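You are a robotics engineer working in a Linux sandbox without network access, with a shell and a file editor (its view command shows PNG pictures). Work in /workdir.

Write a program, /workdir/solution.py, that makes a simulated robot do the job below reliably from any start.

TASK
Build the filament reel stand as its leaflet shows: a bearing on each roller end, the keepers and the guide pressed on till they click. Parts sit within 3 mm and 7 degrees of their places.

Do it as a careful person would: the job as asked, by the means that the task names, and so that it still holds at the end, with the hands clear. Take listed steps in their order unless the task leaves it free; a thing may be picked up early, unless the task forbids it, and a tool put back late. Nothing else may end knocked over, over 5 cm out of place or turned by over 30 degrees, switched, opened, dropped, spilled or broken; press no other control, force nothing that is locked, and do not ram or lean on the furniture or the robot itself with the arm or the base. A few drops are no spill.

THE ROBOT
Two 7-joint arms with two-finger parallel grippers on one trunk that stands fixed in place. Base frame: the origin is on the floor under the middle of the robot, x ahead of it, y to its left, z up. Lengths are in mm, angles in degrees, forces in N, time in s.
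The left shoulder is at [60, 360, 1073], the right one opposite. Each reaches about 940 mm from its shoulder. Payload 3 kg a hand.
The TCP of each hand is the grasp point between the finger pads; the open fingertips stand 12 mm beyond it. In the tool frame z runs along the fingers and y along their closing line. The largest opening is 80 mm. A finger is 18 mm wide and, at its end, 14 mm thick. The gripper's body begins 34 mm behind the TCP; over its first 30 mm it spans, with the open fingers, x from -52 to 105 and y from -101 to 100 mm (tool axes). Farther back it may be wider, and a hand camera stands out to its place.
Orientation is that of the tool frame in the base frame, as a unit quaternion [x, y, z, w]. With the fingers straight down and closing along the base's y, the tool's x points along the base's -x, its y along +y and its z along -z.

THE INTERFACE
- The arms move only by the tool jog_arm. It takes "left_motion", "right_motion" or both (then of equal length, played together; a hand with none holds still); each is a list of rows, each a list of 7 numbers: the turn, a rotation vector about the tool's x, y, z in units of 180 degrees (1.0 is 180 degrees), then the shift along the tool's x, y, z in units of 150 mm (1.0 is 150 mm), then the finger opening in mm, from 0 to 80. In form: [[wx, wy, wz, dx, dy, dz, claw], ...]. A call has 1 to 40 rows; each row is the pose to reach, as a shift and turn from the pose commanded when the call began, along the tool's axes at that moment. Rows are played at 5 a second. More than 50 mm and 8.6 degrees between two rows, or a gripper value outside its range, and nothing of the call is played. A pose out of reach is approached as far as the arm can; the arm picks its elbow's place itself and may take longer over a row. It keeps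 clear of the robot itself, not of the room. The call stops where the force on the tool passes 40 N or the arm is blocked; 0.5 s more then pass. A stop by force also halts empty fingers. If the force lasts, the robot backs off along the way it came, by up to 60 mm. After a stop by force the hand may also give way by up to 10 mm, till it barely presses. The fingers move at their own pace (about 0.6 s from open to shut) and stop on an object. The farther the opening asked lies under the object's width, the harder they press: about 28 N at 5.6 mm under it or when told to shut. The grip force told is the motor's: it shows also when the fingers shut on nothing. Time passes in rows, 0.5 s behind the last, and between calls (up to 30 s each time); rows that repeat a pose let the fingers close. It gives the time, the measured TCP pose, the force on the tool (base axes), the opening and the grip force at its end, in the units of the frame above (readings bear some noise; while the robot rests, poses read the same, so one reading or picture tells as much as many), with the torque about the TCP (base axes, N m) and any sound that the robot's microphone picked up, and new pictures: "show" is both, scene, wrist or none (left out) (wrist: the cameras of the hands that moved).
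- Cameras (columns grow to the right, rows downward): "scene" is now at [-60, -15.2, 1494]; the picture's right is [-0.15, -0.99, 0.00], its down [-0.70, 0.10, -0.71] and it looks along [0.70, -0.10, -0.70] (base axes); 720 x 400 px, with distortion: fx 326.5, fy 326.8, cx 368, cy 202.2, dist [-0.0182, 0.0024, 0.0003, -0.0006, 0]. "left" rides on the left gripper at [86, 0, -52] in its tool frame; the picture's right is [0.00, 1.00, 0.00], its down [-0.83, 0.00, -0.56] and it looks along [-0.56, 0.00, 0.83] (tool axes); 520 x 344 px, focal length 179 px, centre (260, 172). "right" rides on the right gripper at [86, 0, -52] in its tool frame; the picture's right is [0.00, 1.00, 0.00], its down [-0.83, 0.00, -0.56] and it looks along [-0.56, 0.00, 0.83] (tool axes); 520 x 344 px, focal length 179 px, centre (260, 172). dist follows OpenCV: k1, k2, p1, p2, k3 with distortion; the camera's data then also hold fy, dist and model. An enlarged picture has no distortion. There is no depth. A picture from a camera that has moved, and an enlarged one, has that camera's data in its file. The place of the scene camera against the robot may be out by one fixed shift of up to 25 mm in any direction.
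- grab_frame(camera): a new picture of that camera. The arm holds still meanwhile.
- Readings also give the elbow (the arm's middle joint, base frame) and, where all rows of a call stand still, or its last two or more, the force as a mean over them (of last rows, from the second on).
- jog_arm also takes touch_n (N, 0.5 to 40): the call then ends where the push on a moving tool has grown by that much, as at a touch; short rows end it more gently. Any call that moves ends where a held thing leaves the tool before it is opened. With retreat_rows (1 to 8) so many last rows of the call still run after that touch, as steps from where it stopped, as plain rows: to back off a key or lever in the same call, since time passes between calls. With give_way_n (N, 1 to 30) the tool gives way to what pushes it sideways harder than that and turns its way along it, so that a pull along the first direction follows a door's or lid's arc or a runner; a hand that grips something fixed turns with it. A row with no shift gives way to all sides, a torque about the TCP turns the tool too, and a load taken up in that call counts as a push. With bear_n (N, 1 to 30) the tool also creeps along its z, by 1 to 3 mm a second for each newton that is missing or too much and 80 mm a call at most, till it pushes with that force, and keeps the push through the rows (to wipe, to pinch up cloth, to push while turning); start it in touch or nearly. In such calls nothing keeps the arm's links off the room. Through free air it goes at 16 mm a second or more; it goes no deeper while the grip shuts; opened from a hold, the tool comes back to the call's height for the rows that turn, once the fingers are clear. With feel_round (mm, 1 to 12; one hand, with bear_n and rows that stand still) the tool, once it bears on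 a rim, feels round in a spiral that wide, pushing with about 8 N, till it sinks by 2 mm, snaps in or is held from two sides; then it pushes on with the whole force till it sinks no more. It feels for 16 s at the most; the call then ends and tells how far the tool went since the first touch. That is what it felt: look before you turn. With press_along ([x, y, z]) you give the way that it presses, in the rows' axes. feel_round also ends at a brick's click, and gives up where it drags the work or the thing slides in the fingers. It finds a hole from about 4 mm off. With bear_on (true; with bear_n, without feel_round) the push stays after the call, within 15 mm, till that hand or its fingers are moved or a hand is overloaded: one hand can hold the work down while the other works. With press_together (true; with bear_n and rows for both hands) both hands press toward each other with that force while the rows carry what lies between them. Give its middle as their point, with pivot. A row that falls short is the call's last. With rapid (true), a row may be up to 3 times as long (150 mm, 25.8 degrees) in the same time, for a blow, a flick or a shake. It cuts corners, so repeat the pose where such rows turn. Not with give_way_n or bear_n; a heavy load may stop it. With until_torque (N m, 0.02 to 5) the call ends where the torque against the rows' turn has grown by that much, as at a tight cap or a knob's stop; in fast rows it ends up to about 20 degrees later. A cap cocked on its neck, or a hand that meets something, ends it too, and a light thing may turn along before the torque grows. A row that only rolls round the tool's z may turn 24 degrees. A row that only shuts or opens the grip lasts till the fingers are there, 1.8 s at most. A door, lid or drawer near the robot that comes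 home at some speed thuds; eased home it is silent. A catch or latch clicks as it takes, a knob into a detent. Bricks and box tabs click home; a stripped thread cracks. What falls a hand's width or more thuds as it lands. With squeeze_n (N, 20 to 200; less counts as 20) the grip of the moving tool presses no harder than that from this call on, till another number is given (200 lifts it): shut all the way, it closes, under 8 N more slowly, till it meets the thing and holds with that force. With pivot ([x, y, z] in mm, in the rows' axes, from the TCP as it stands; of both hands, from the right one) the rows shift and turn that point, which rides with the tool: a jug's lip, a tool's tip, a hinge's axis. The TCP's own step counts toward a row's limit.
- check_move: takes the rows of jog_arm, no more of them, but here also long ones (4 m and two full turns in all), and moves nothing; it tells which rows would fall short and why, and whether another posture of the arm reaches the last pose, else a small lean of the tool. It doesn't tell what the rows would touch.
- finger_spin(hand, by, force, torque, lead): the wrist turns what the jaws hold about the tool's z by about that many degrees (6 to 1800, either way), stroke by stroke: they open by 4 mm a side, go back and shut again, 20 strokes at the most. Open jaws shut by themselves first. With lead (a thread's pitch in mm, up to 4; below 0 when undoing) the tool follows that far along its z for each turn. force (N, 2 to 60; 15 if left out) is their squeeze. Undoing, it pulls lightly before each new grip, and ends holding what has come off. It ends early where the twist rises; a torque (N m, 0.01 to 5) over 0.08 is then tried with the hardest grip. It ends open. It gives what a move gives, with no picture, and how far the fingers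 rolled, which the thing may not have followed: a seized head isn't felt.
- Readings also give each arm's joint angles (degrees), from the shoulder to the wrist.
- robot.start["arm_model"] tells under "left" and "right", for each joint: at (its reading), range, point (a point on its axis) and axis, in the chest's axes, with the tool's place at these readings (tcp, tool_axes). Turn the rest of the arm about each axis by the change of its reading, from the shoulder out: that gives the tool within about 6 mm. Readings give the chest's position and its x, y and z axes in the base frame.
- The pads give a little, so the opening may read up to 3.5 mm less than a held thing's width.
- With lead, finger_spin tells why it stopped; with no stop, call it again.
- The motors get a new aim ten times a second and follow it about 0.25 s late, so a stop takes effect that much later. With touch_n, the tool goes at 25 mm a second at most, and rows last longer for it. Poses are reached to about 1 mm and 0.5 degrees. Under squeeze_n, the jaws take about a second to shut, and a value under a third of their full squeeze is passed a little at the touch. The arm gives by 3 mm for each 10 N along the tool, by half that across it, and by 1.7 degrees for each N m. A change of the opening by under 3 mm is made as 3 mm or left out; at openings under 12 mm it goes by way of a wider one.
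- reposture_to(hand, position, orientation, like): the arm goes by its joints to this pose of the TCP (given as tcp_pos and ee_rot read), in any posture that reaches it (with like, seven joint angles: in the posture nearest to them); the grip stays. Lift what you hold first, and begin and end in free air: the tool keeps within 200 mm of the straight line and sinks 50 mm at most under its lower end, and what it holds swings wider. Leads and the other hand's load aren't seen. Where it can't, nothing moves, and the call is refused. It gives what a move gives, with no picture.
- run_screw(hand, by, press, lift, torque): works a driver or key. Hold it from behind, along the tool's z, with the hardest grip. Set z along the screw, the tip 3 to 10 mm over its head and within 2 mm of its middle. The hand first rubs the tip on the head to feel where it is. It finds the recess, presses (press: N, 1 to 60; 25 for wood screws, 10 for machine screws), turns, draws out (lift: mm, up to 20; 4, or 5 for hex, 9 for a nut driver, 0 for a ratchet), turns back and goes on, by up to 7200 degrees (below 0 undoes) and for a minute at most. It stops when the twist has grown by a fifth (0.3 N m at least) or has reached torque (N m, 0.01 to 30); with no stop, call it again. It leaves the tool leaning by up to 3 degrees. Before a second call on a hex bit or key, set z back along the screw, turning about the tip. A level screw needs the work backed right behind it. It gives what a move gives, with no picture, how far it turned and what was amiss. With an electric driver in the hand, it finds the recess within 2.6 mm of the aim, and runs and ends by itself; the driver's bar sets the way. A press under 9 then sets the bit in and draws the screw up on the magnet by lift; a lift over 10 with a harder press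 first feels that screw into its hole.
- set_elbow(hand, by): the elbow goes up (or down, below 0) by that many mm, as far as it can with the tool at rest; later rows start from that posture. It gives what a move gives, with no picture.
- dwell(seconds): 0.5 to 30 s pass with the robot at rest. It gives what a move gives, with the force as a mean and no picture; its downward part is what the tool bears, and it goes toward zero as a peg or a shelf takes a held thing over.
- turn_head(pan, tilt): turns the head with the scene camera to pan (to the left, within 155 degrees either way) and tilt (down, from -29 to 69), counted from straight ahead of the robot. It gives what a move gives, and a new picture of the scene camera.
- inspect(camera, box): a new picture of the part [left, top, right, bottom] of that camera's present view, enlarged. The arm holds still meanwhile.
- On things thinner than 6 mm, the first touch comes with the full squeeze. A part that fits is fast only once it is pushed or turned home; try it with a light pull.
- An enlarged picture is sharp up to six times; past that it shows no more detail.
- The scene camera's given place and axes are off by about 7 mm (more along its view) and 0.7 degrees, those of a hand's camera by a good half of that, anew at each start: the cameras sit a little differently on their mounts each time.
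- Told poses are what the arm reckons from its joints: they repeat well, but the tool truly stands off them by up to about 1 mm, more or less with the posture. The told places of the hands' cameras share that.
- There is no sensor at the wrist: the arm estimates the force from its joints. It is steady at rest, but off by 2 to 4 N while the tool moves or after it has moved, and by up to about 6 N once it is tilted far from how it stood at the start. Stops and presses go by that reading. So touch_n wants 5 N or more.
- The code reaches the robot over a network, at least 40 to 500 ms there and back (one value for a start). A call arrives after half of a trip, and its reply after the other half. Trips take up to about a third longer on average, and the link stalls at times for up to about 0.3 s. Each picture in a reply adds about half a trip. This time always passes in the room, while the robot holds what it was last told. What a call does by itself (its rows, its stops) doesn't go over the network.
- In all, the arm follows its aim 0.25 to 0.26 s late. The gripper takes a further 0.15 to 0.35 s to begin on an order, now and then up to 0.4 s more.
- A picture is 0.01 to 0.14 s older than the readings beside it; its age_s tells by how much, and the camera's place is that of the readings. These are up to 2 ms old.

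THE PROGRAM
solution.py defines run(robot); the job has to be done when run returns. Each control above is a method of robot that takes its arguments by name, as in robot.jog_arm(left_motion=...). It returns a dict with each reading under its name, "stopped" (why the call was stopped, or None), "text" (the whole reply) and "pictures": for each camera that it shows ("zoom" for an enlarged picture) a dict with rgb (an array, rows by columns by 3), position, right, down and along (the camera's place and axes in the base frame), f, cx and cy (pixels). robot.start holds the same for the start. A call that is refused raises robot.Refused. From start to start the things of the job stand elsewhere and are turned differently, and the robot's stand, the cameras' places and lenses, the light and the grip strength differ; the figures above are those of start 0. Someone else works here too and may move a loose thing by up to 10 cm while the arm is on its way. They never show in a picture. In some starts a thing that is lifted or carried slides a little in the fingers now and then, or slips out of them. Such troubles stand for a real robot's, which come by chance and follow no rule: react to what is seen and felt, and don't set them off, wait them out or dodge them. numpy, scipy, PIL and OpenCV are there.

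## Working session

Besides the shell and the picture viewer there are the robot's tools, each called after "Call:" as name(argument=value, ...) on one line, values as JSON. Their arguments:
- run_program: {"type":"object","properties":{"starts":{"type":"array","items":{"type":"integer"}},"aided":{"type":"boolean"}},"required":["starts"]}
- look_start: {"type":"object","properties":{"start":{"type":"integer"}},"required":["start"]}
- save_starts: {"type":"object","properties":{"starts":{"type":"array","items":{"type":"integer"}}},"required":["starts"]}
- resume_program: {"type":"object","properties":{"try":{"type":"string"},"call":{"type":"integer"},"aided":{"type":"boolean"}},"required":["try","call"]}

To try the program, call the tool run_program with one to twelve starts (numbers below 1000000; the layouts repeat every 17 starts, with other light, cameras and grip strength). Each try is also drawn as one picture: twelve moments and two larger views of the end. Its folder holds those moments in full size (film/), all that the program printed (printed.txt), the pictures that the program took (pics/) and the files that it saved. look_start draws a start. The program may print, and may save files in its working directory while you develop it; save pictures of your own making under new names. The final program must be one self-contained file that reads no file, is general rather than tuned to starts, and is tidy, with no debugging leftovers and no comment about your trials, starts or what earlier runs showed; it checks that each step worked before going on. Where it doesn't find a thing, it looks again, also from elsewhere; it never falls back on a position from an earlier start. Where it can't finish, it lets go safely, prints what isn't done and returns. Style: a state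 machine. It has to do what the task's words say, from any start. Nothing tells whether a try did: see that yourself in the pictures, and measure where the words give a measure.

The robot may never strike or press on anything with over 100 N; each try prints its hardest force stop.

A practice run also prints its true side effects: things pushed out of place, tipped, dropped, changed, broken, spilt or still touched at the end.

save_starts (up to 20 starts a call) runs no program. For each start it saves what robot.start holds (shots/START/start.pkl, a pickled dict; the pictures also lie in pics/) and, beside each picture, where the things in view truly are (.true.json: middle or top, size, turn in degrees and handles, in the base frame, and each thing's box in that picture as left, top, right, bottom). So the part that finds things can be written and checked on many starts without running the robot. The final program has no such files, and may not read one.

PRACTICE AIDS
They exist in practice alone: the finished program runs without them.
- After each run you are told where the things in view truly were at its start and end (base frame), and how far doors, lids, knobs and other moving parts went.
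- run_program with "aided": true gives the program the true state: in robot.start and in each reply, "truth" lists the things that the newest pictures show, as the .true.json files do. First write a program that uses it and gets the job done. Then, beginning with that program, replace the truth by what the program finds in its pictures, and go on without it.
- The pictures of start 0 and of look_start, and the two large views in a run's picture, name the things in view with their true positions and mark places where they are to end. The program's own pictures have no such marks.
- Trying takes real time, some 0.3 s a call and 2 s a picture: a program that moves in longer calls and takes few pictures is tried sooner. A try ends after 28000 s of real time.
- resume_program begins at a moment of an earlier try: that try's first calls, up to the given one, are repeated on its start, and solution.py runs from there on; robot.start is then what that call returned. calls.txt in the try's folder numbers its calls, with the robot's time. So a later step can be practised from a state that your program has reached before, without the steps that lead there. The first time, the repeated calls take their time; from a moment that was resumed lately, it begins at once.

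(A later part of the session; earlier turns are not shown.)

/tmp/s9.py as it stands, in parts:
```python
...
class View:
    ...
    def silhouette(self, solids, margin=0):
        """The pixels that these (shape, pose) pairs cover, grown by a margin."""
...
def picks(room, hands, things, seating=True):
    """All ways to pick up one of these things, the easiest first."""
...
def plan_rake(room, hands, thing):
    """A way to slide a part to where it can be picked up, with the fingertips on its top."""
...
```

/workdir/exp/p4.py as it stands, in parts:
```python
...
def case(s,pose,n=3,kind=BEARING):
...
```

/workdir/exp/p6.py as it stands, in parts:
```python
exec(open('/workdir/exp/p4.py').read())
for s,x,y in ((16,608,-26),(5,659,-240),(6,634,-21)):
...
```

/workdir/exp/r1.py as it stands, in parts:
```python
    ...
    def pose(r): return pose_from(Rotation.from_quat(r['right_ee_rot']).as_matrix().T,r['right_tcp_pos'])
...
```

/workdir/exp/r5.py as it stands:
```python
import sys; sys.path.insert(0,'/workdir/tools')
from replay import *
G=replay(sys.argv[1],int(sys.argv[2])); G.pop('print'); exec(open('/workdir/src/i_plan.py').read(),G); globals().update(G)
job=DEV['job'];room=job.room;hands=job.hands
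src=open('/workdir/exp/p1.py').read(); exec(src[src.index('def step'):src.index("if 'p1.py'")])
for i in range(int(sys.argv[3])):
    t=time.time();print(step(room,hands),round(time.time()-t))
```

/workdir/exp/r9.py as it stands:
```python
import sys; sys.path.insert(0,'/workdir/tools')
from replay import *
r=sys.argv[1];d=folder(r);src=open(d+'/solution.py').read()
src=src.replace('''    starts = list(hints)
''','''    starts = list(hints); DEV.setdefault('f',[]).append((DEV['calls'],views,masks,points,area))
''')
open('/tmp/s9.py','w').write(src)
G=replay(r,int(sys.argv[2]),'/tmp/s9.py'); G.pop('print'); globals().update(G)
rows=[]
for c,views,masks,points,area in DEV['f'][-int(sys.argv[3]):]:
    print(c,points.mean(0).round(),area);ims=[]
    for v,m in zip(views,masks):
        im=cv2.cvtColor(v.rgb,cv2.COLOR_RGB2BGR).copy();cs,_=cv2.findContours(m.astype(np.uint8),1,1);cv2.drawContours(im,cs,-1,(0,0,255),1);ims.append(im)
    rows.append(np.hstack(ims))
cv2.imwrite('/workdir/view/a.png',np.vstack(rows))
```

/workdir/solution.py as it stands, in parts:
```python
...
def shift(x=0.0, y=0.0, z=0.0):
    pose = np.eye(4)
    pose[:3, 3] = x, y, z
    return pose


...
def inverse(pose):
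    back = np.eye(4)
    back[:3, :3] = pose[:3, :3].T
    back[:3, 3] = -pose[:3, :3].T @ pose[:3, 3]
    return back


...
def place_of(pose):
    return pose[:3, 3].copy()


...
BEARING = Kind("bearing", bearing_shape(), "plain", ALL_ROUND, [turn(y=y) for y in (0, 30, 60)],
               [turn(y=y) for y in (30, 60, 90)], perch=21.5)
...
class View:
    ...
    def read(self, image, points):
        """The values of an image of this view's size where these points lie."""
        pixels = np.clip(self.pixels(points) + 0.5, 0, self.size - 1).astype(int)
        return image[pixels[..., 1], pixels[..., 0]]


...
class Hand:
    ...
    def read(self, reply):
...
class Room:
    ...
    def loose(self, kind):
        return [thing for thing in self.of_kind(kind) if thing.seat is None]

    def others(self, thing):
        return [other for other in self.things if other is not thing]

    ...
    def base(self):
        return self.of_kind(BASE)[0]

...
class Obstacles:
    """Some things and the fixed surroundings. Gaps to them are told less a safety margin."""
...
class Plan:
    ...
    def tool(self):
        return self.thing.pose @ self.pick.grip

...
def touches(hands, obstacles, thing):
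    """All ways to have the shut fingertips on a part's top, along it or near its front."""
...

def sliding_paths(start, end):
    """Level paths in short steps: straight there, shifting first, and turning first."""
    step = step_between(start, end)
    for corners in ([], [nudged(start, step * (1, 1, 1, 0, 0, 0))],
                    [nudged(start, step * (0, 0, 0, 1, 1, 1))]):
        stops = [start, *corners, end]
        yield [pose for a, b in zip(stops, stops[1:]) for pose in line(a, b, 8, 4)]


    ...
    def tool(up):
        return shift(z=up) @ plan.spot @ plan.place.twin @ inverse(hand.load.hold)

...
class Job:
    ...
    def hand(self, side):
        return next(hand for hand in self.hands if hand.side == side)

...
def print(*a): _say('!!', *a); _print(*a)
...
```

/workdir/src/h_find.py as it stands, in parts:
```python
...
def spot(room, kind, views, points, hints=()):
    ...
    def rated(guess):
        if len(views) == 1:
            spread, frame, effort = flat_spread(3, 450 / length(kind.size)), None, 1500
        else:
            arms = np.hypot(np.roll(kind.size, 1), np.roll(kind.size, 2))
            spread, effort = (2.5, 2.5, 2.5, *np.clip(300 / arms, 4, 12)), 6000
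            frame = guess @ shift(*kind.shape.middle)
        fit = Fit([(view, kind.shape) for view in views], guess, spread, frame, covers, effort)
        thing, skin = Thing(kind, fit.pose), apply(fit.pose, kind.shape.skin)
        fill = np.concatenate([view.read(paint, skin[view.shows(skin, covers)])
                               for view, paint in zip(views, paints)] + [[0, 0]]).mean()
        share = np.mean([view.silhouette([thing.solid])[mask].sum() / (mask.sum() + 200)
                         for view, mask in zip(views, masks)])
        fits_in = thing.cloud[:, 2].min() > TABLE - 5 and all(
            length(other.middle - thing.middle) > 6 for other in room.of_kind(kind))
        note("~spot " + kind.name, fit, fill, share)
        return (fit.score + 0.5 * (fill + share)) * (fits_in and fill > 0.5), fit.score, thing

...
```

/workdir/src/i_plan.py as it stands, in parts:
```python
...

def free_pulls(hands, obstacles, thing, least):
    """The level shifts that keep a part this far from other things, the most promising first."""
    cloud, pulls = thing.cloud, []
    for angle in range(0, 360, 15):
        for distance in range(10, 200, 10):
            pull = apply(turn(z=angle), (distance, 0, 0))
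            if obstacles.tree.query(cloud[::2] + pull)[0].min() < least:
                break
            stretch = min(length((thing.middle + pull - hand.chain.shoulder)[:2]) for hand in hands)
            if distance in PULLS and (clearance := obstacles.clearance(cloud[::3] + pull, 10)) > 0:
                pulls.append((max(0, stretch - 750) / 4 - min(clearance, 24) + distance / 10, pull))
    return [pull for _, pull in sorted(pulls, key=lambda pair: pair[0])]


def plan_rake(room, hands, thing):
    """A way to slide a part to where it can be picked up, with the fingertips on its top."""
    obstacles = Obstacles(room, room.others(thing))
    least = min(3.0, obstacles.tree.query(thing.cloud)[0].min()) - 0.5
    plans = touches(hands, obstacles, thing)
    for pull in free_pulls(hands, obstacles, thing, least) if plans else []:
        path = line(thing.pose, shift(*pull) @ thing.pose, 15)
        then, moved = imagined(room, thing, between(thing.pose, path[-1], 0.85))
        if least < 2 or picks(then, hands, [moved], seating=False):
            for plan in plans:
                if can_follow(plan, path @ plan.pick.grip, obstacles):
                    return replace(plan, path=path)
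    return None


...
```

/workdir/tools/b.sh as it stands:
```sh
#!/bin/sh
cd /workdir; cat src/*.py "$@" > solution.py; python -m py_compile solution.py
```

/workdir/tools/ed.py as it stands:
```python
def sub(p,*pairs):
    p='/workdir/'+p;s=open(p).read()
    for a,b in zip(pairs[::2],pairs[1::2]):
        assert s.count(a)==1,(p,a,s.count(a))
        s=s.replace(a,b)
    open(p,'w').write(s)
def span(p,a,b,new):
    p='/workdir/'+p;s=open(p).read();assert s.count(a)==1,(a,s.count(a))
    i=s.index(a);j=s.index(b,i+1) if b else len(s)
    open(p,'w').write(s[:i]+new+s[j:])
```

Call:
resume_program(try="050_start160", call=366)

```text
start 160: the program ran to its end; ended at 629 s after 39 calls; force stops 0; side effects: none; picture: runs/053_start160/film.png
truly, at the start (base frame, mm): reel stand base middle [677.0, -79.0, 751.0], turned -50.0 degrees; side cheek middle [859.0, -158.0, 764.0], turned -79.0 degrees; side cheek middle [725.0, -272.0, 764.0], turned -5.0 degrees; reel roller middle [755.0, 178.0, 770.0], turned -97.0 degrees; black-sealed bearing middle [588.0, 195.0, 761.0], turned -97.0 degrees; black-sealed bearing middle [581.0, 131.0, 761.0], turned -97.0 degrees; reel roller middle [746.0, 108.0, 770.0], turned -97.0 degrees; black-sealed bearing middle [643.0, 188.0, 761.0], turned -97.0 degrees; black-sealed bearing middle [635.0, 125.0, 761.0], turned -97.0 degrees; guide post middle [874.0, -391.0, 767.0], turned -108.0 degrees; bearing keeper middle [677.0, -326.0, 761.0], turned -5.0 degrees; bearing keeper middle [673.0, -374.0, 761.0], turned -5.0 degrees; filament guide middle [783.0, -492.0, 754.0], turned 72.0 degrees; keeper board middle [675.0, -352.0, 750.0], turned -95.0 degrees; roller parts board middle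 [689.0, 150.0, 752.0], turned -97.0 degrees; sun gear middle [827.0, 408.0, 780.0], turned -90.0 degrees
truly, at the end (base frame, mm): reel stand base middle [681.0, -77.0, 751.0], turned -179.0 degrees; side cheek middle [699.0, -125.0, 771.0], turned -179.0 degrees; side cheek middle [697.0, -28.0, 772.0], turned 1.0 degrees; reel roller middle [643.0, -77.0, 774.0], turned -179.0 degrees; black-sealed bearing middle [620.0, -77.0, 751.0], turned -112.0 degrees; reel roller middle [753.0, -74.0, 774.0], turned -179.0 degrees; black-sealed bearing middle [752.0, -24.0, 773.0], turned -177.0 degrees; black-sealed bearing middle [642.0, -27.0, 773.0], turned 3.0 degrees; guide post middle [874.0, -391.0, 767.0], turned -108.0 degrees; bearing keeper middle [677.0, -326.0, 761.0], turned -5.0 degrees; bearing keeper middle [673.0, -374.0, 761.0], turned -5.0 degrees; filament guide middle [783.0, -492.0, 754.0], turned 72.0 degrees
Not done, still to be fitted: 1 x bearing, 2 x keeper, 1 x post, 1 x guide
real 104s cpu 8s
```

```bash
cd /workdir && grep -v '~' runs/053_start160/log.txt | sed -E 's/ +/ /g' | cut -c1-130; grep '~spot' runs/053_start160/log.txt | tail -20 | sed -E 's/ +/ /g; s/d\[.*\]//' | cut -c1-130; timeout 300 python exp/r9.py 053_start160 39 1
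```

```text
c0 == recover t0
c4 == survey t568
c8 stand #1 s0.68 m0.68 at[696.2 -76.6 740. ] d[-0.81 -0.27 0.03 -0.01 0.01 0.4 ]
c14 spot bearing 0.97 0.26 [580.89 135.12 759.24] [-0.54 -0.18 0.82]
c20 spot bearing 1.0 0.29 [637.95 126.76 752.92] [-0.99 -0.01 0.15]
c24 spot bearing 1.05 0.3 [591.02 195.29 749.46] [-0.99 -0.04 -0.16]
c31 spot bearing 1.02 0.28 [646.08 187.19 751.11] [-1. 0.02 0.01]
c37 spot bearing 1.2 0.71 [619.54 -77.42 751.58] [0.03 0. 1. ]
c37 == choose t622
c37 == finish t622
!! Not done, still to be fitted: 1 x bearing, 2 x keeper, 1 x post, 1 x guide
c37 ~spot bearing #39 s0.60 m0.57 at[ 639.1 -129.3 768.6]  0.5 0.0
c37 ~spot bearing #40 s0.10 m0.07 at[632.1 -50. 754.8]  0.85 0.0
c37 ~spot bearing #41 s0.14 m0.11 at[634.4 -67.1 753.7]  0.44 0.25
c37 ~spot bearing #42 s0.58 m0.54 at[623.9 -78.4 747.7]  0.95 0.0
c37 ~spot bearing #43 s0.52 m0.48 at[625.6 -80. 745.5]  0.96 0.0
c37 ~spot bearing #44 s0.14 m0.12 at[633.2 -92. 754.3]  0.55 0.0
c37 ~spot bearing #45 s0.08 m0.06 at[ 630.8 -108.4 752.9]  0.94 0.0
c37 ~spot bearing #46 s0.18 m0.14 at[615.9 -51.3 746.1]  0.98 0.0
c37 ~spot bearing #47 s0.14 m0.12 at[622. -61.4 752.2]  0.97 0.0
c37 ~spot bearing #48 s0.66 m0.65 at[619.8 -76.8 750.7]  0.98 0.0
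c37 ~spot bearing #49 s0.70 m0.68 at[619.8 -77.5 751.4]  0.98 0.0
c37 ~spot bearing #50 s0.14 m0.11 at[618.5 -94.5 747.8]  0.97 0.0
c37 ~spot bearing #51 s0.15 m0.11 at[ 616.4 -107.1 747.3]  0.96 0.0
c37 ~spot bearing #52 s0.15 m0.15 at[612.5 -51.1 749.3]  0.98 0.0
c37 ~spot bearing #53 s0.19 m0.15 at[612.8 -57.8 753.5]  0.98 0.0
c37 ~spot bearing #54 s0.65 m0.63 at[617.6 -76.9 753.3]  0.98 0.0
c37 ~spot bearing #55 s0.56 m0.53 at[616.2 -78. 754. ]  0.98 0.0
c37 ~spot bearing #56 s0.21 m0.17 at[612.9 -89. 749.9]  0.96 0.0
c37 ~spot bearing #57 s0.13 m0.13 at[ 613.3 -103.4 750.2]  0.97 0.0
c37 ~spot bearing #58 s0.71 m0.71 at[619.5 -77.4 751.6]  0.98 0.0
37 [621. -79. 751.] 16.184822122672156
```

View /workdir/view/a.png

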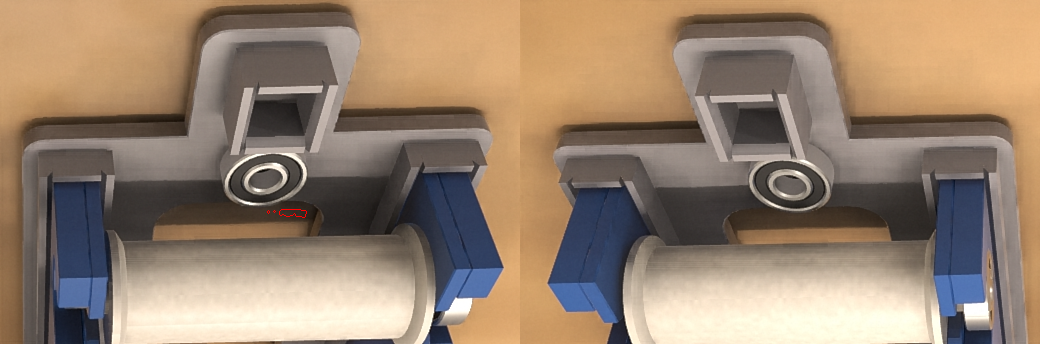

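```bash
cd /workdir && python - <<'E'
import sys; sys.path.insert(0,'tools')
from ed import *
sub('src/h_find.py','[view.silhouette([thing.solid])[mask].sum() / (mask.sum() + 200)','[(view.silhouette([thing.solid])[mask].sum() + 60) / (mask.sum() + 200)')
E
timeout 500 python exp/r5.py 053_start160 37 3
```

```text
 RAKER40/7[  0 -20] 7
 STUCK bearing 19
 STUCK bearing 20
```

```bash
cd /workdir && python - <<'E'
import sys; sys.path.insert(0,'tools')
from ed import *
sub('src/i_plan.py','''def free_pulls(hands, obstacles, thing, least):
    """The level shifts that keep a part this far from other things, the most promising first."""
    cloud, pulls = thing.cloud, []
''','''def free_pulls(hands, obstacles, thing):
    """The level shifts that run a part into no other thing, the most promising first."""
    cloud, pulls = thing.cloud, []
    upper = cloud[cloud[:, 2] > cloud[:, 2].min() + 3.5]
    least = min(3.0, obstacles.tree.query(upper)[0].min()) - 0.5
''','obstacles.tree.query(cloud[::2] + pull)','obstacles.tree.query(upper[::2] + pull)',
'''    least = min(3.0, obstacles.tree.query(thing.cloud)[0].min()) - 0.5
''','''    is_in_touch = obstacles.tree.query(thing.cloud)[0].min() < 2.5
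''','free_pulls(hands, obstacles, thing, least) if','free_pulls(hands, obstacles, thing) if','if least < 2 or picks','if is_in_touch or picks')
E
grep -n "sum() + 60" src/h_find.py; timeout 500 python exp/r5.py 053_start160 37 3 & (tools/b.sh exp/dev.py; timeout 500 python exp/p4.py); wait
```

```text
114:        share = np.mean([(view.silhouette([thing.solid])[mask].sum() + 60) / (mask.sum() + 200)
 RAKER40/7[  0 -20] 7
 RAKER25/6[ 0 20] 7
 RAKER40/7[  0 -20] 7
12 [876.  -7. 743.] back+10: DRAG[  0 -36 -30] STUCK bearing 14s
10 [747.  81. 750.] back+0: SETL0/5[670   5 743] DRAG[ 13  12 -42] DRAG[   0  -36 -165] beL50/8 25s
10 [747.  81. 750.] back+0: SETR38/6[670   5 743] DRAG[ 13  12 -42] DRAG[   0  -36 -165] beL50/8 24s
10 [747.  81. 750.] back+0: SETR38/6[670   5 743] DRAG[ 13  12 -42] DRAG[   0  -36 -165] beL50/8 24s
```

```bash
cd /workdir && head -12 exp/lib.py; cat > /tmp/d1.py <<'E'
import sys; sys.argv=['x','053_start160','37','1']
exec(open('/workdir/exp/r5.py').read())
th=room.loose(BEARING)[0];ob=Obstacles(room,room.others(th))
print(place_of(inverse(room.base.pose)@th.pose))
print([p[:2].round().tolist() for p in free_pulls(hands,ob,th)])
print([(p.hand.side,p.tool[:3,2].round(2).tolist()) for p in touches(hands,ob,th)])
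E
cat > /tmp/d2.py <<'E'
exec(open('/workdir/exp/p4.py').read())
src=open('/workdir/runs/050_start160/solution.py').read();exec(src[src.index('def free_pulls'):src.index('def sliding_paths')])
case(12,shift(876,-7,743.4))
E
timeout 500 python /tmp/d1.py & timeout 500 python /tmp/d2.py; wait
```

```text
import sys,pickle,glob,time,json
for f in sorted(glob.glob('/workdir/src/*.py')): exec(compile(open(f).read(),f,'exec'))
sys.path.insert(0,'/workdir/tools')
from mont import mont
np.set_printoptions(precision=2,suppress=True,linewidth=200)
def campose(p): return pose_from([p['right'],p['down'],p['along']],p['position'])
def canvas(view,sc=1.0,g=0.75):
    im=cv2.resize(cv2.cvtColor(view.rgb,cv2.COLOR_RGB2BGR),None,fx=sc,fy=sc,interpolation=cv2.INTER_CUBIC)
    return (255*(im/255.)**g).astype(np.uint8)
def dots(im,uv,sc=1.0,col=(0,255,0)):
    for u in (uv+0.5)*sc-0.5:
        x,y=int(round(u[0])),int(round(u[1]))
 RAKER40/7[  0 -20] 7
[77.16 18.84 11.54]
[[-61.0, -35.0], [-78.0, -45.0], [-43.0, -25.0], [68.0, 18.0], [87.0, 23.0], [-26.0, -15.0], [-5.0, 19.0], [48.0, 13.0], [-17.0, -10.0], [-10.0, 17.0], [10.0, 17.0], [5.0, 19.0], [17.0, 10.0], [0.0, 20.0], [17.0, -10.0], [14.0, 14.0], [20.0, 0.0], [19.0, 5.0], [19.0, -5.0], [-8.0, 29.0], [0.0, 30.0], [-15.0, 26.0], [26.0, 15.0], [29.0, -8.0], [21.0, 21.0], [29.0, 8.0], [8.0, 29.0], [30.0, 0.0], [15.0, 26.0], [43.0, 25.0], [35.0, 35.0], [50.0, 0.0], [25.0, 43.0], [48.0, -13.0], [61.0, 35.0], [70.0, 0.0], [78.0, 45.0], [90.0, 0.0], [120.0, 0.0], [116.0, 31.0], [190.0, 0.0], [150.0, 0.0], [145.0, 39.0], [184.0, 49.0]]
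[('right', [0.42, 0.0, -0.91]), ('left', [0.42, 0.0, -0.91]), ('right', [0.42, -0.0, -0.91]), ('left', [0.42, -0.0, -0.91]), ('right', [0.64, -0.0, -0.77]), ('left', [0.64, -0.0, -0.77]), ('right', [0.77, -0.0, -0.64]), ('left', [0.77, -0.0, -0.64]), ('right', [0.84, -0.0, -0.54]), ('left', [0.84, -0.0, -0.54])]
12 [876.  -7. 743.] back+10: DRAG[  0 -36 -30] STUCK bearing 14s
```

```bash
cd /workdir && cat > /tmp/d1.py <<'E'
import sys; spare=int(sys.argv[1]); sys.argv=['x','053_start160','37','0']
exec(open('/workdir/exp/r5.py').read())
G['SPARE_OPENING']=spare
th=room.loose(BEARING)[0]
for x in (69,77,83,-69,-77,-83):
    o=[]
    for y in (0,10,20,26):
        th.pose=room.base.pose@shift(x,y,11.3);ps=picks(room,hands,[th],False)
        if ps: o.append(f'pick{len(ps)}')
        elif spare==11:
            p=plan_rake(room,hands,th);o.append(str(place_of(inverse(room.base.pose)@p.path[-1])[:2].round()) if p else '-')
        else: o.append('-')
    print(spare,x,o,flush=True)
E
timeout 560 python /tmp/d1.py 11 & timeout 560 python /tmp/d1.py 5; wait
```

```text
5 69 ['-', '-', '-', '-']
11 69 ['-', '-', '-', '-']
5 77 ['-', '-', '-', '-']
5 83 ['pick20', '-', '-', '-']
11 77 ['[78. 20.]', '[ 76. -10.]', '[76.  0.]', '-']
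5 -69 ['-', '-', '-', '-']
11 83 ['pick20', '[ 82. -10.]', '-', '-']
5 -77 ['-', '-', '-', '-']
5 -83 ['-', '-', '-', '-']
11 -69 ['-', '-', '-', '-']
11 -77 ['[-91.  26.]', '-', '-', '-']
11 -83 ['[-104.   87.]', '[-88.  29.]', '[-107.   64.]', '[-100.   36.]']
```

```bash
cd /workdir && cat > exp/t6.py <<'E'

def TODO(rng):
    s = lambda: rng.uniform(0.1, 0.95)
    todo = {'bearing': [None] * int(rng.integers(0, 4)) + [s()]}
    for k in rng.choice(['cheek', 'roller', 'keeper', 'post', 'guide'], 2, replace=False, p=[.25, .3, .25, .1, .1]):
        todo[str(k)] = [None] * int(rng.integers(0, 2) * (k not in ('post', 'guide'))) + [s()]
    return todo
E
tools/b.sh exp/dev.py exp/t5.py exp/t6.py; (timeout 550 python exp/p1.py 0 1 2 3 4 5 6 7 8 | grep -c STUCK) & (timeout 550 python exp/p1.py 9 10 11 12 13 14 15 16 | awk '{print $1,$(NF-1),$NF}'); wait
```

```text
0
9 guR0/0 37s
10 guR20/2 18s
11 guR0/0 16s
12 guR0/0 26s
13 guR30/3 25s
14 guR0/2 19s
15 guR30/5 17s
16 guR30/5 21s
```

Call:
run_program(starts=[162,163,164,165,166,167,168,169,170,171])

```text
start 162: the program ran to its end; ended at 706 s after 410 calls; force stops 0; side effects: none; picture: runs/054_start162/film.png
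truly, at the start (base frame, mm): reel stand base middle [649.0, -92.0, 751.0], turned -89.0 degrees; side cheek middle [750.0, -59.0, 764.0], turned -87.0 degrees; side cheek middle [738.0, -257.0, 764.0], turned -6.0 degrees; reel roller middle [812.0, 161.0, 770.0], turned -91.0 degrees; black-sealed bearing middle [645.0, 160.0, 761.0], turned -91.0 degrees; black-sealed bearing middle [644.0, 96.0, 761.0], turned -91.0 degrees; reel roller middle [811.0, 91.0, 770.0], turned -91.0 degrees; black-sealed bearing middle [700.0, 159.0, 761.0], turned -91.0 degrees; black-sealed bearing middle [699.0, 95.0, 761.0], turned -91.0 degrees; guide post middle [554.0, -118.0, 767.0], turned -154.0 degrees; bearing keeper middle [665.0, -325.0, 761.0], turned 7.0 degrees; bearing keeper middle [671.0, -372.0, 761.0], turned 7.0 degrees; filament guide middle [797.0, -196.0, 754.0], turned -74.0 degrees; roller parts board middle [750.0, 126.0, 752.0], turned -91.0 degrees; keeper board middle [668.0, -350.0, 750.0], turned -83.0 degrees; sun gear middle [827.0, 408.0, 780.0], turned -90.0 degrees
truly, at the end (base frame, mm): reel stand base middle [650.0, -92.0, 751.0], turned -89.0 degrees; side cheek middle [698.0, -75.0, 772.0], turned -89.0 degrees; side cheek middle [602.0, -76.0, 771.0], turned 91.0 degrees; reel roller middle [659.0, -126.0, 780.0], turned -70.0 degrees; black-sealed bearing middle [645.0, 160.0, 761.0], turned -91.0 degrees; black-sealed bearing middle [644.0, 96.0, 761.0], turned -91.0 degrees; reel roller middle [649.0, -20.0, 774.0], turned 91.0 degrees; black-sealed bearing middle [700.0, 159.0, 761.0], turned -91.0 degrees; black-sealed bearing middle [699.0, 95.0, 761.0], turned -91.0 degrees; guide post middle [554.0, -118.0, 767.0], turned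 -154.0 degrees; bearing keeper middle [665.0, -325.0, 761.0], turned 7.0 degrees; bearing keeper middle [671.0, -372.0, 761.0], turned 7.0 degrees; filament guide middle [797.0, -196.0, 754.0], turned -74.0 degrees
Setback: (test drop cheek 0.24)
Setback: (test drop roller 0.92)
Setback: no roller is found that can be fitted
Setback: no roller is found that can be fitted
Setback: no roller is found that can be fitted
Not done, still to be fitted: 1 x roller, 4 x bearing, 2 x keeper, 1 x post, 1 x guide
real 998s cpu 69s

start 163: the program ran to its end; ended at 795 s after 556 calls; force stops 0; side effects: none; picture: runs/054_start163/film.png
truly, at the start (base frame, mm): reel stand base middle [679.0, -118.0, 751.0], turned 27.0 degrees; side cheek middle [841.0, -89.0, 764.0], turned -96.0 degrees; side cheek middle [703.0, -260.0, 764.0], turned -7.0 degrees; reel roller middle [765.0, 190.0, 770.0], turned -86.0 degrees; black-sealed bearing middle [599.0, 175.0, 761.0], turned -86.0 degrees; black-sealed bearing middle [603.0, 111.0, 761.0], turned -86.0 degrees; reel roller middle [770.0, 120.0, 770.0], turned -86.0 degrees; black-sealed bearing middle [654.0, 179.0, 761.0], turned -86.0 degrees; black-sealed bearing middle [658.0, 115.0, 761.0], turned -86.0 degrees; guide post middle [797.0, -323.0, 767.0], turned -151.0 degrees; bearing keeper middle [678.0, -317.0, 761.0], turned 6.0 degrees; bearing keeper middle [683.0, -365.0, 761.0], turned 6.0 degrees; filament guide middle [858.0, -239.0, 754.0], turned 143.0 degrees; roller parts board middle [706.0, 151.0, 752.0], turned -86.0 degrees; keeper board middle [681.0, -343.0, 750.0], turned -84.0 degrees; sun gear middle [827.0, 408.0, 780.0], turned -90.0 degrees
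truly, at the end (base frame, mm): reel stand base middle [694.0, -116.0, 751.0], turned -16.0 degrees; side cheek middle [691.0, -66.0, 771.0], turned -16.0 degrees; side cheek middle [665.0, -158.0, 772.0], turned 164.0 degrees; reel roller middle [730.0, -128.0, 774.0], turned 164.0 degrees; black-sealed bearing middle [611.0, -146.0, 773.0], turned -15.0 degrees; black-sealed bearing middle [745.0, -78.0, 773.0], turned -16.0 degrees; reel roller middle [625.0, -98.0, 774.0], turned 164.0 degrees; black-sealed bearing middle [639.0, -48.0, 773.0], turned 164.0 degrees; black-sealed bearing middle [717.0, -176.0, 773.0], turned 165.0 degrees; guide post middle [780.0, -141.0, 775.0], turned 164.0 degrees; bearing keeper middle [664.0, -160.0, 789.0], turned 164.0 degrees; bearing keeper middle [692.0, -64.0, 789.0], turned -16.0 degrees; filament guide middle [780.0, -141.0, 808.0], turned -16.0 degrees
Setback: (test drop roller 0.47)
Setback: (test drop bearing 0.78)
Setback: (test drop guide 0.59)
The stand is built.
real 1414s cpu 64s

start 164: the program ran to its end; ended at 1097 s after 707 calls; force stops 0; side effects: none; picture: runs/054_start164/film.png
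truly, at the start (base frame, mm): reel stand base middle [694.0, -91.0, 751.0], turned 2.0 degrees; side cheek middle [848.0, -116.0, 764.0], turned -85.0 degrees; side cheek middle [641.0, -216.0, 764.0], turned -11.0 degrees; reel roller middle [819.0, 183.0, 770.0], turned -95.0 degrees; black-sealed bearing middle [653.0, 195.0, 761.0], turned -95.0 degrees; black-sealed bearing middle [647.0, 131.0, 761.0], turned -95.0 degrees; reel roller middle [813.0, 113.0, 770.0], turned -95.0 degrees; black-sealed bearing middle [707.0, 190.0, 761.0], turned -95.0 degrees; black-sealed bearing middle [702.0, 126.0, 761.0], turned -95.0 degrees; guide post middle [555.0, -348.0, 767.0], turned -77.0 degrees; bearing keeper middle [739.0, -315.0, 761.0], turned -6.0 degrees; bearing keeper middle [734.0, -363.0, 761.0], turned -6.0 degrees; filament guide middle [769.0, -183.0, 754.0], turned 86.0 degrees; roller parts board middle [754.0, 154.0, 752.0], turned -95.0 degrees; sun gear middle [827.0, 408.0, 780.0], turned -90.0 degrees; keeper board middle [737.0, -341.0, 750.0], turned -96.0 degrees
truly, at the end (base frame, mm): reel stand base middle [693.0, -60.0, 751.0], turned 0.0 degrees; side cheek middle [676.0, -11.0, 771.0], turned 0.0 degrees; side cheek middle [676.0, -108.0, 771.0], turned 180.0 degrees; reel roller middle [731.0, -61.0, 774.0], turned 180.0 degrees; black-sealed bearing middle [731.0, -111.0, 773.0], turned 0.0 degrees; black-sealed bearing middle [622.0, -9.0, 773.0], turned 0.0 degrees; reel roller middle [621.0, -61.0, 774.0], turned 0.0 degrees; black-sealed bearing middle [731.0, -9.0, 774.0], turned 0.0 degrees; black-sealed bearing middle [621.0, -110.0, 773.0], turned 180.0 degrees; guide post middle [782.0, -60.0, 775.0], turned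 -90.0 degrees; bearing keeper middle [676.0, -110.0, 789.0], turned 180.0 degrees; bearing keeper middle [676.0, -10.0, 789.0], turned 0.0 degrees; filament guide middle [782.0, -60.0, 808.0], turned 0.0 degrees
Setback: (test drop bearing 0.42)
Setback: (test drop keeper 0.84)
Setback: the post left the right hand
Setback: the post left the right hand
Setback: (test drop guide 0.6)
Setback: the guide left the right hand
The stand is built.
real 1811s cpu 109s

start 165: the program ran to its end; ended at 850 s after 554 calls; force stops 0; side effects: none; picture: runs/054_start165/film.png
truly, at the start (base frame, mm): reel stand base middle [720.0, -125.0, 751.0], turned -84.0 degrees; side cheek middle [829.0, -61.0, 764.0], turned -101.0 degrees; side cheek middle [628.0, -283.0, 764.0], turned -6.0 degrees; reel roller middle [768.0, 182.0, 770.0], turned -86.0 degrees; black-sealed bearing middle [602.0, 166.0, 761.0], turned -86.0 degrees; black-sealed bearing middle [607.0, 102.0, 761.0], turned -86.0 degrees; reel roller middle [774.0, 112.0, 770.0], turned -86.0 degrees; black-sealed bearing middle [657.0, 170.0, 761.0], turned -86.0 degrees; black-sealed bearing middle [662.0, 106.0, 761.0], turned -86.0 degrees; guide post middle [609.0, -190.0, 767.0], turned -127.0 degrees; bearing keeper middle [677.0, -344.0, 761.0], turned -10.0 degrees; bearing keeper middle [669.0, -391.0, 761.0], turned -10.0 degrees; filament guide middle [801.0, -295.0, 754.0], turned 133.0 degrees; roller parts board middle [709.0, 142.0, 752.0], turned -86.0 degrees; keeper board middle [672.0, -369.0, 750.0], turned -100.0 degrees; sun gear middle [827.0, 408.0, 780.0], turned -90.0 degrees
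truly, at the end (base frame, mm): reel stand base middle [760.0, -164.0, 751.0], turned 15.0 degrees; side cheek middle [732.0, -122.0, 771.0], turned 15.0 degrees; side cheek middle [757.0, -215.0, 771.0], turned -165.0 degrees; reel roller middle [691.0, -182.0, 774.0], turned -165.0 degrees; black-sealed bearing middle [704.0, -232.0, 773.0], turned -165.0 degrees; black-sealed bearing middle [784.0, -105.0, 773.0], turned 14.0 degrees; reel roller middle [797.0, -154.0, 774.0], turned -165.0 degrees; black-sealed bearing middle [678.0, -133.0, 773.0], turned 20.0 degrees; black-sealed bearing middle [811.0, -204.0, 773.0], turned -165.0 degrees; guide post middle [847.0, -141.0, 775.0], turned -165.0 degrees; bearing keeper middle [757.0, -217.0, 789.0], turned -165.0 degrees; bearing keeper middle [731.0, -121.0, 789.0], turned 15.0 degrees; filament guide middle [847.0, -141.0, 808.0], turned 15.0 degrees
Setback: (test drop roller 0.34)
Setback: (test drop bearing 0.87)
Setback: (test drop keeper 0.79)
The stand is built.
real 1453s cpu 84s

start 166: the program ran to its end; ended at 2180 s after 1365 calls; force stops 0; side effects: none; picture: runs/054_start166/film.png
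truly, at the start (base frame, mm): reel stand base middle [690.0, -86.0, 751.0], turned 166.0 degrees; side cheek middle [860.0, -68.0, 764.0], turned -90.0 degrees; side cheek middle [739.0, -229.0, 764.0], turned -16.0 degrees; reel roller middle [777.0, 186.0, 770.0], turned -79.0 degrees; black-sealed bearing middle [614.0, 151.0, 761.0], turned -79.0 degrees; black-sealed bearing middle [626.0, 88.0, 761.0], turned -79.0 degrees; reel roller middle [791.0, 117.0, 770.0], turned -79.0 degrees; black-sealed bearing middle [668.0, 161.0, 761.0], turned -79.0 degrees; black-sealed bearing middle [680.0, 99.0, 761.0], turned -79.0 degrees; guide post middle [623.0, -226.0, 767.0], turned 170.0 degrees; bearing keeper middle [666.0, -356.0, 761.0], turned -26.0 degrees; bearing keeper middle [645.0, -399.0, 761.0], turned -26.0 degrees; filament guide middle [884.0, -361.0, 754.0], turned -144.0 degrees; roller parts board middle [723.0, 139.0, 752.0], turned -79.0 degrees; keeper board middle [655.0, -379.0, 750.0], turned -116.0 degrees; sun gear middle [827.0, 408.0, 780.0], turned -90.0 degrees
truly, at the end (base frame, mm): reel stand base middle [690.0, -85.0, 751.0], turned 166.0 degrees; side cheek middle [718.0, -42.0, 772.0], turned -14.0 degrees; side cheek middle [694.0, -135.0, 771.0], turned 166.0 degrees; reel roller middle [710.0, -244.0, 757.0], turned 30.0 degrees; black-sealed bearing middle [614.0, 151.0, 761.0], turned -79.0 degrees; black-sealed bearing middle [626.0, 88.0, 761.0], turned -79.0 degrees; reel roller middle [644.0, -50.0, 762.0], turned -117.0 degrees; black-sealed bearing middle [668.0, 161.0, 761.0], turned -79.0 degrees; black-sealed bearing middle [680.0, 99.0, 761.0], turned -79.0 degrees; guide post middle [623.0, -226.0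, 767.0], turned 170.0 degrees; bearing keeper middle [666.0, -356.0, 761.0], turned -26.0 degrees; bearing keeper middle [645.0, -399.0, 761.0], turned -26.0 degrees; filament guide middle [884.0, -361.0, 754.0], turned -144.0 degrees
Setback: the cheek left the right hand
Setback: (test drop roller 0.88)
Setback: the roller does not go home
Setback: the roller does not go home
Setback: the roller does not go home
Setback: the roller does not go home
Setback: the roller does not go home
Setback: the roller does not go home
Setback: the roller does not go home
Setback: the roller does not go home
Setback: the roller does not go home
Setback: the roller does not go home
Setback: the roller does not go home
Setback: the roller does not go home
Setback: the roller does not go home
Setback: the roller does not go home
Setback: the roller does not go home
Setback: the roller does not go home
Setback: the roller does not go home
Setback: the roller does not go home
Setback: the roller does not go home
Setback: the roller does not go home
Setback: the roller does not go home
Setback: the roller does not go home
Setback: the roller does not go home
Setback: the roller does not go home
Setback: the roller does not go home
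Setback: the roller does not go home
Setback: the roller does not go home
Setback: the roller does not go home
Not done, still to be fitted: 2 x roller, 4 x bearing, 2 x keeper, 1 x post, 1 x guide
real 3786s cpu 224s

start 167: the program ran to its end; ended at 1347 s after 790 calls; force stops 0; side effects: none; picture: runs/054_start167/film.png
truly, at the start (base frame, mm): reel stand base middle [680.0, -112.0, 751.0], turned 107.0 degrees; side cheek middle [832.0, -81.0, 764.0], turned -85.0 degrees; side cheek middle [695.0, -263.0, 764.0], turned 0.0 degrees; reel roller middle [790.0, 181.0, 770.0], turned -98.0 degrees; black-sealed bearing middle [624.0, 202.0, 761.0], turned -98.0 degrees; black-sealed bearing middle [615.0, 139.0, 761.0], turned -98.0 degrees; reel roller middle [780.0, 112.0, 770.0], turned -98.0 degrees; black-sealed bearing middle [679.0, 194.0, 761.0], turned -98.0 degrees; black-sealed bearing middle [670.0, 131.0, 761.0], turned -98.0 degrees; guide post middle [902.0, -99.0, 767.0], turned 133.0 degrees; bearing keeper middle [814.0, -362.0, 761.0], turned -32.0 degrees; bearing keeper middle [789.0, -403.0, 761.0], turned -32.0 degrees; filament guide middle [804.0, -246.0, 754.0], turned -119.0 degrees; roller parts board middle [724.0, 155.0, 752.0], turned -98.0 degrees; sun gear middle [827.0, 408.0, 780.0], turned -90.0 degrees; red-sealed bearing middle [827.0, 474.0, 761.0], turned -90.0 degrees
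truly, at the end (base frame, mm): reel stand base middle [660.0, -221.0, 751.0], turned 180.0 degrees; side cheek middle [677.0, -173.0, 771.0], turned -1.0 degrees; side cheek middle [676.0, -270.0, 772.0], turned 180.0 degrees; reel roller middle [731.0, -222.0, 774.0], turned 0.0 degrees; black-sealed bearing middle [622.0, -170.0, 774.0], turned 179.0 degrees; black-sealed bearing middle [621.0, -272.0, 773.0], turned -177.0 degrees; reel roller middle [621.0, -222.0, 774.0], turned 180.0 degrees; black-sealed bearing middle [972.0, -123.0, 751.0], turned -56.0 degrees; black-sealed bearing middle [731.0, -273.0, 773.0], turned -178.0 degrees; guide post middle [902.0, -99.0, 767.0], turned 133.0 degrees; bearing keeper middle [814.0, -362.0, 761.0], turned -32.0 degrees; bearing keeper middle [789.0, -403.0, 761.0], turned -32.0 degrees; filament guide middle [804.0, -246.0, 754.0], turned -119.0 degrees
Setback: (test drop cheek 0.61)
Setback: (test drop bearing 0.22)
Setback: the bearing left the left hand
Setback: no bearing is found that can be fitted
Not done, still to be fitted: 1 x bearing, 2 x keeper, 1 x post, 1 x guide
real 2132s cpu 254s

start 168: the program ran to its end; ended at 843 s after 359 calls; force stops 1, the hardest at 40 N; side effects: none; picture: runs/054_start168/film.png
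truly, at the start (base frame, mm): reel stand base middle [686.0, -123.0, 751.0], turned 175.0 degrees; side cheek middle [860.0, -26.0, 764.0], turned -103.0 degrees; side cheek middle [709.0, -309.0, 764.0], turned 14.0 degrees; reel roller middle [738.0, 160.0, 770.0], turned -86.0 degrees; black-sealed bearing middle [571.0, 145.0, 761.0], turned -86.0 degrees; black-sealed bearing middle [576.0, 81.0, 761.0], turned -86.0 degrees; reel roller middle [743.0, 90.0, 770.0], turned -86.0 degrees; black-sealed bearing middle [626.0, 149.0, 761.0], turned -86.0 degrees; black-sealed bearing middle [631.0, 85.0, 761.0], turned -86.0 degrees; guide post middle [843.0, -222.0, 767.0], turned -86.0 degrees; bearing keeper middle [733.0, -382.0, 761.0], turned -8.0 degrees; bearing keeper middle [726.0, -429.0, 761.0], turned -8.0 degrees; filament guide middle [907.0, -335.0, 754.0], turned -82.0 degrees; roller parts board middle [679.0, 121.0, 752.0], turned -86.0 degrees; keeper board middle [730.0, -407.0, 750.0], turned -98.0 degrees; sun gear middle [827.0, 408.0, 780.0], turned -90.0 degrees
truly, at the end (base frame, mm): reel stand base middle [703.0, -126.0, 751.0], turned 176.0 degrees; side cheek middle [722.0, -79.0, 772.0], turned -4.0 degrees; side cheek middle [716.0, -175.0, 771.0], turned 176.0 degrees; reel roller middle [664.0, -124.0, 774.0], turned 176.0 degrees; black-sealed bearing middle [571.0, 145.0, 761.0], turned -86.0 degrees; black-sealed bearing middle [576.0, 81.0, 761.0], turned -86.0 degrees; reel roller middle [740.0, -129.0, 757.0], turned 85.0 degrees; black-sealed bearing middle [626.0, 149.0, 761.0], turned -86.0 degrees; black-sealed bearing middle [631.0, 85.0, 761.0], turned -86.0 degrees; guide post middle [843.0, -222.0, 767.0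], turned -86.0 degrees; bearing keeper middle [733.0, -382.0, 761.0], turned -8.0 degrees; bearing keeper middle [726.0, -429.0, 761.0], turned -8.0 degrees; filament guide middle [907.0, -335.0, 754.0], turned -82.0 degrees
Setback: (test drop cheek 0.87)
Setback: (test drop roller 0.84)
Setback: no roller is found that can be fitted
Not done, still to be fitted: 1 x roller, 4 x bearing, 2 x keeper, 1 x post, 1 x guide
real 1357s cpu 302s

start 169: the program ran to its end; ended at 822 s after 528 calls; force stops 0; side effects: none; picture: runs/054_start169/film.png
truly, at the start (base frame, mm): reel stand base middle [672.0, -109.0, 751.0], turned 118.0 degrees; side cheek middle [857.0, -114.0, 764.0], turned -96.0 degrees; side cheek middle [653.0, -258.0, 764.0], turned 0.0 degrees; reel roller middle [767.0, 168.0, 770.0], turned -104.0 degrees; black-sealed bearing middle [604.0, 205.0, 761.0], turned -104.0 degrees; black-sealed bearing middle [589.0, 143.0, 761.0], turned -104.0 degrees; reel roller middle [750.0, 100.0, 770.0], turned -104.0 degrees; black-sealed bearing middle [657.0, 192.0, 761.0], turned -104.0 degrees; black-sealed bearing middle [642.0, 130.0, 761.0], turned -104.0 degrees; guide post middle [850.0, -358.0, 767.0], turned 4.0 degrees; bearing keeper middle [664.0, -346.0, 761.0], turned 12.0 degrees; bearing keeper middle [675.0, -393.0, 761.0], turned 12.0 degrees; filament guide middle [906.0, -317.0, 754.0], turned 97.0 degrees; keeper board middle [670.0, -371.0, 750.0], turned -78.0 degrees; roller parts board middle [698.0, 149.0, 752.0], turned -104.0 degrees
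truly, at the end (base frame, mm): reel stand base middle [637.0, -150.0, 751.0], turned 179.0 degrees; side cheek middle [655.0, -102.0, 771.0], turned -1.0 degrees; side cheek middle [654.0, -198.0, 772.0], turned 179.0 degrees; reel roller middle [709.0, -152.0, 774.0], turned 179.0 degrees; black-sealed bearing middle [710.0, -100.0, 773.0], turned 179.0 degrees; black-sealed bearing middle [599.0, -201.0, 773.0], turned -1.0 degrees; reel roller middle [599.0, -151.0, 774.0], turned 179.0 degrees; black-sealed bearing middle [600.0, -99.0, 773.0], turned -1.0 degrees; black-sealed bearing middle [709.0, -202.0, 773.0], turned -180.0 degrees; guide post middle [548.0, -149.0, 775.0], turned 179.0 degrees; bearing keeper middle [654.0, -200.0, 789.0], turned 179.0 degrees; bearing keeper middle [655.0, -100.0, 789.0], turned -1.0 degrees; filament guide middle [548.0, -149.0, 808.0], turned 0.0 degrees
Setback: (test drop cheek 0.71)
Setback: (test drop bearing 0.64)
Setback: (test drop keeper 0.22)
The stand is built.
real 1428s cpu 75s

start 170: the program ran to its end; ended at 1107 s after 630 calls; force stops 0; side effects: none; picture: runs/054_start170/film.png
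truly, at the start (base frame, mm): reel stand base middle [635.0, -92.0, 751.0], turned 112.0 degrees; side cheek middle [799.0, -99.0, 764.0], turned -104.0 degrees; side cheek middle [652.0, -251.0, 764.0], turned -7.0 degrees; reel roller middle [790.0, 222.0, 770.0], turned -63.0 degrees; black-sealed bearing middle [642.0, 144.0, 761.0], turned -63.0 degrees; black-sealed bearing middle [671.0, 87.0, 761.0], turned -63.0 degrees; reel roller middle [822.0, 159.0, 770.0], turned -63.0 degrees; black-sealed bearing middle [692.0, 169.0, 761.0], turned -63.0 degrees; black-sealed bearing middle [720.0, 112.0, 761.0], turned -63.0 degrees; guide post middle [851.0, -266.0, 767.0], turned -145.0 degrees; bearing keeper middle [651.0, -324.0, 761.0], turned -10.0 degrees; bearing keeper middle [643.0, -371.0, 761.0], turned -10.0 degrees; filament guide middle [771.0, -399.0, 754.0], turned 51.0 degrees; keeper board middle [647.0, -349.0, 750.0], turned -100.0 degrees; roller parts board middle [751.0, 163.0, 752.0], turned -63.0 degrees
truly, at the end (base frame, mm): reel stand base middle [647.0, -183.0, 751.0], turned -121.0 degrees; side cheek middle [615.0, -144.0, 771.0], turned 59.0 degrees; side cheek middle [697.0, -194.0, 772.0], turned -121.0 degrees; reel roller middle [629.0, -217.0, 774.0], turned 59.0 degrees; black-sealed bearing middle [642.0, -96.0, 773.0], turned 59.0 degrees; black-sealed bearing middle [671.0, -242.0, 773.0], turned -121.0 degrees; reel roller middle [686.0, -122.0, 774.0], turned 59.0 degrees; black-sealed bearing middle [728.0, -148.0, 773.0], turned 60.0 degrees; black-sealed bearing middle [585.0, -190.0, 774.0], turned -121.0 degrees; guide post middle [601.0, -259.0, 775.0], turned -121.0 degrees; bearing keeper middle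 [699.0, -195.0, 789.0], turned -121.0 degrees; bearing keeper middle [614.0, -143.0, 789.0], turned 59.0 degrees; filament guide middle [601.0, -259.0, 808.0], turned -121.0 degrees
Setback: (test drop cheek 0.86)
Setback: the bearing does not sit in its place
Setback: (test drop bearing 0.62)
Setback: (test drop guide 0.63)
The stand is built.
real 1845s cpu 119s

start 171: the program ran to its end; ended at 1040 s after 581 calls; force stops 0; side effects: none; picture: runs/054_start171/film.png
truly, at the start (base frame, mm): reel stand base middle [703.0, -63.0, 751.0], turned 94.0 degrees; side cheek middle [833.0, -103.0, 764.0], turned -89.0 degrees; side cheek middle [635.0, -271.0, 764.0], turned -10.0 degrees; reel roller middle [745.0, 179.0, 770.0], turned -92.0 degrees; black-sealed bearing middle [578.0, 182.0, 761.0], turned -92.0 degrees; black-sealed bearing middle [575.0, 118.0, 761.0], turned -92.0 degrees; reel roller middle [742.0, 109.0, 770.0], turned -92.0 degrees; black-sealed bearing middle [632.0, 180.0, 761.0], turned -92.0 degrees; black-sealed bearing middle [630.0, 116.0, 761.0], turned -92.0 degrees; guide post middle [774.0, -379.0, 767.0], turned 164.0 degrees; bearing keeper middle [656.0, -342.0, 761.0], turned 0.0 degrees; bearing keeper middle [656.0, -390.0, 761.0], turned 0.0 degrees; filament guide middle [778.0, -298.0, 754.0], turned -61.0 degrees; roller parts board middle [681.0, 146.0, 752.0], turned -92.0 degrees; keeper board middle [656.0, -368.0, 750.0], turned -90.0 degrees; sun gear middle [827.0, 408.0, 780.0], turned -90.0 degrees
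truly, at the end (base frame, mm): reel stand base middle [691.0, -85.0, 751.0], turned -29.0 degrees; side cheek middle [653.0, -119.0, 771.0], turned 151.0 degrees; side cheek middle [700.0, -35.0, 771.0], turned -29.0 degrees; reel roller middle [628.0, -51.0, 774.0], turned 151.0 degrees; black-sealed bearing middle [699.0, -148.0, 773.0], turned 151.0 degrees; black-sealed bearing middle [654.0, -6.0, 773.0], turned 150.0 degrees; reel roller middle [724.0, -105.0, 774.0], turned 151.0 degrees; black-sealed bearing middle [750.0, -60.0, 773.0], turned 151.0 degrees; black-sealed bearing middle [604.0, -95.0, 773.0], turned 151.0 degrees; guide post middle [769.0, -129.0, 775.0], turned 61.0 degrees; bearing keeper middle [652.0, -121.0, 789.0], turned 151.0 degrees; bearing keeper middle [701.0, -34.0, 789.0], turned -29.0 degrees; filament guide middle [769.0, -129.0, 808.0], turned 151.0 degrees
Setback: (test drop bearing 0.33)
Setback: the keeper does not go home
Setback: (test drop post 0.52)
Setback: (test drop guide 0.58)
The stand is built.
real 1730s cpu 136s
```

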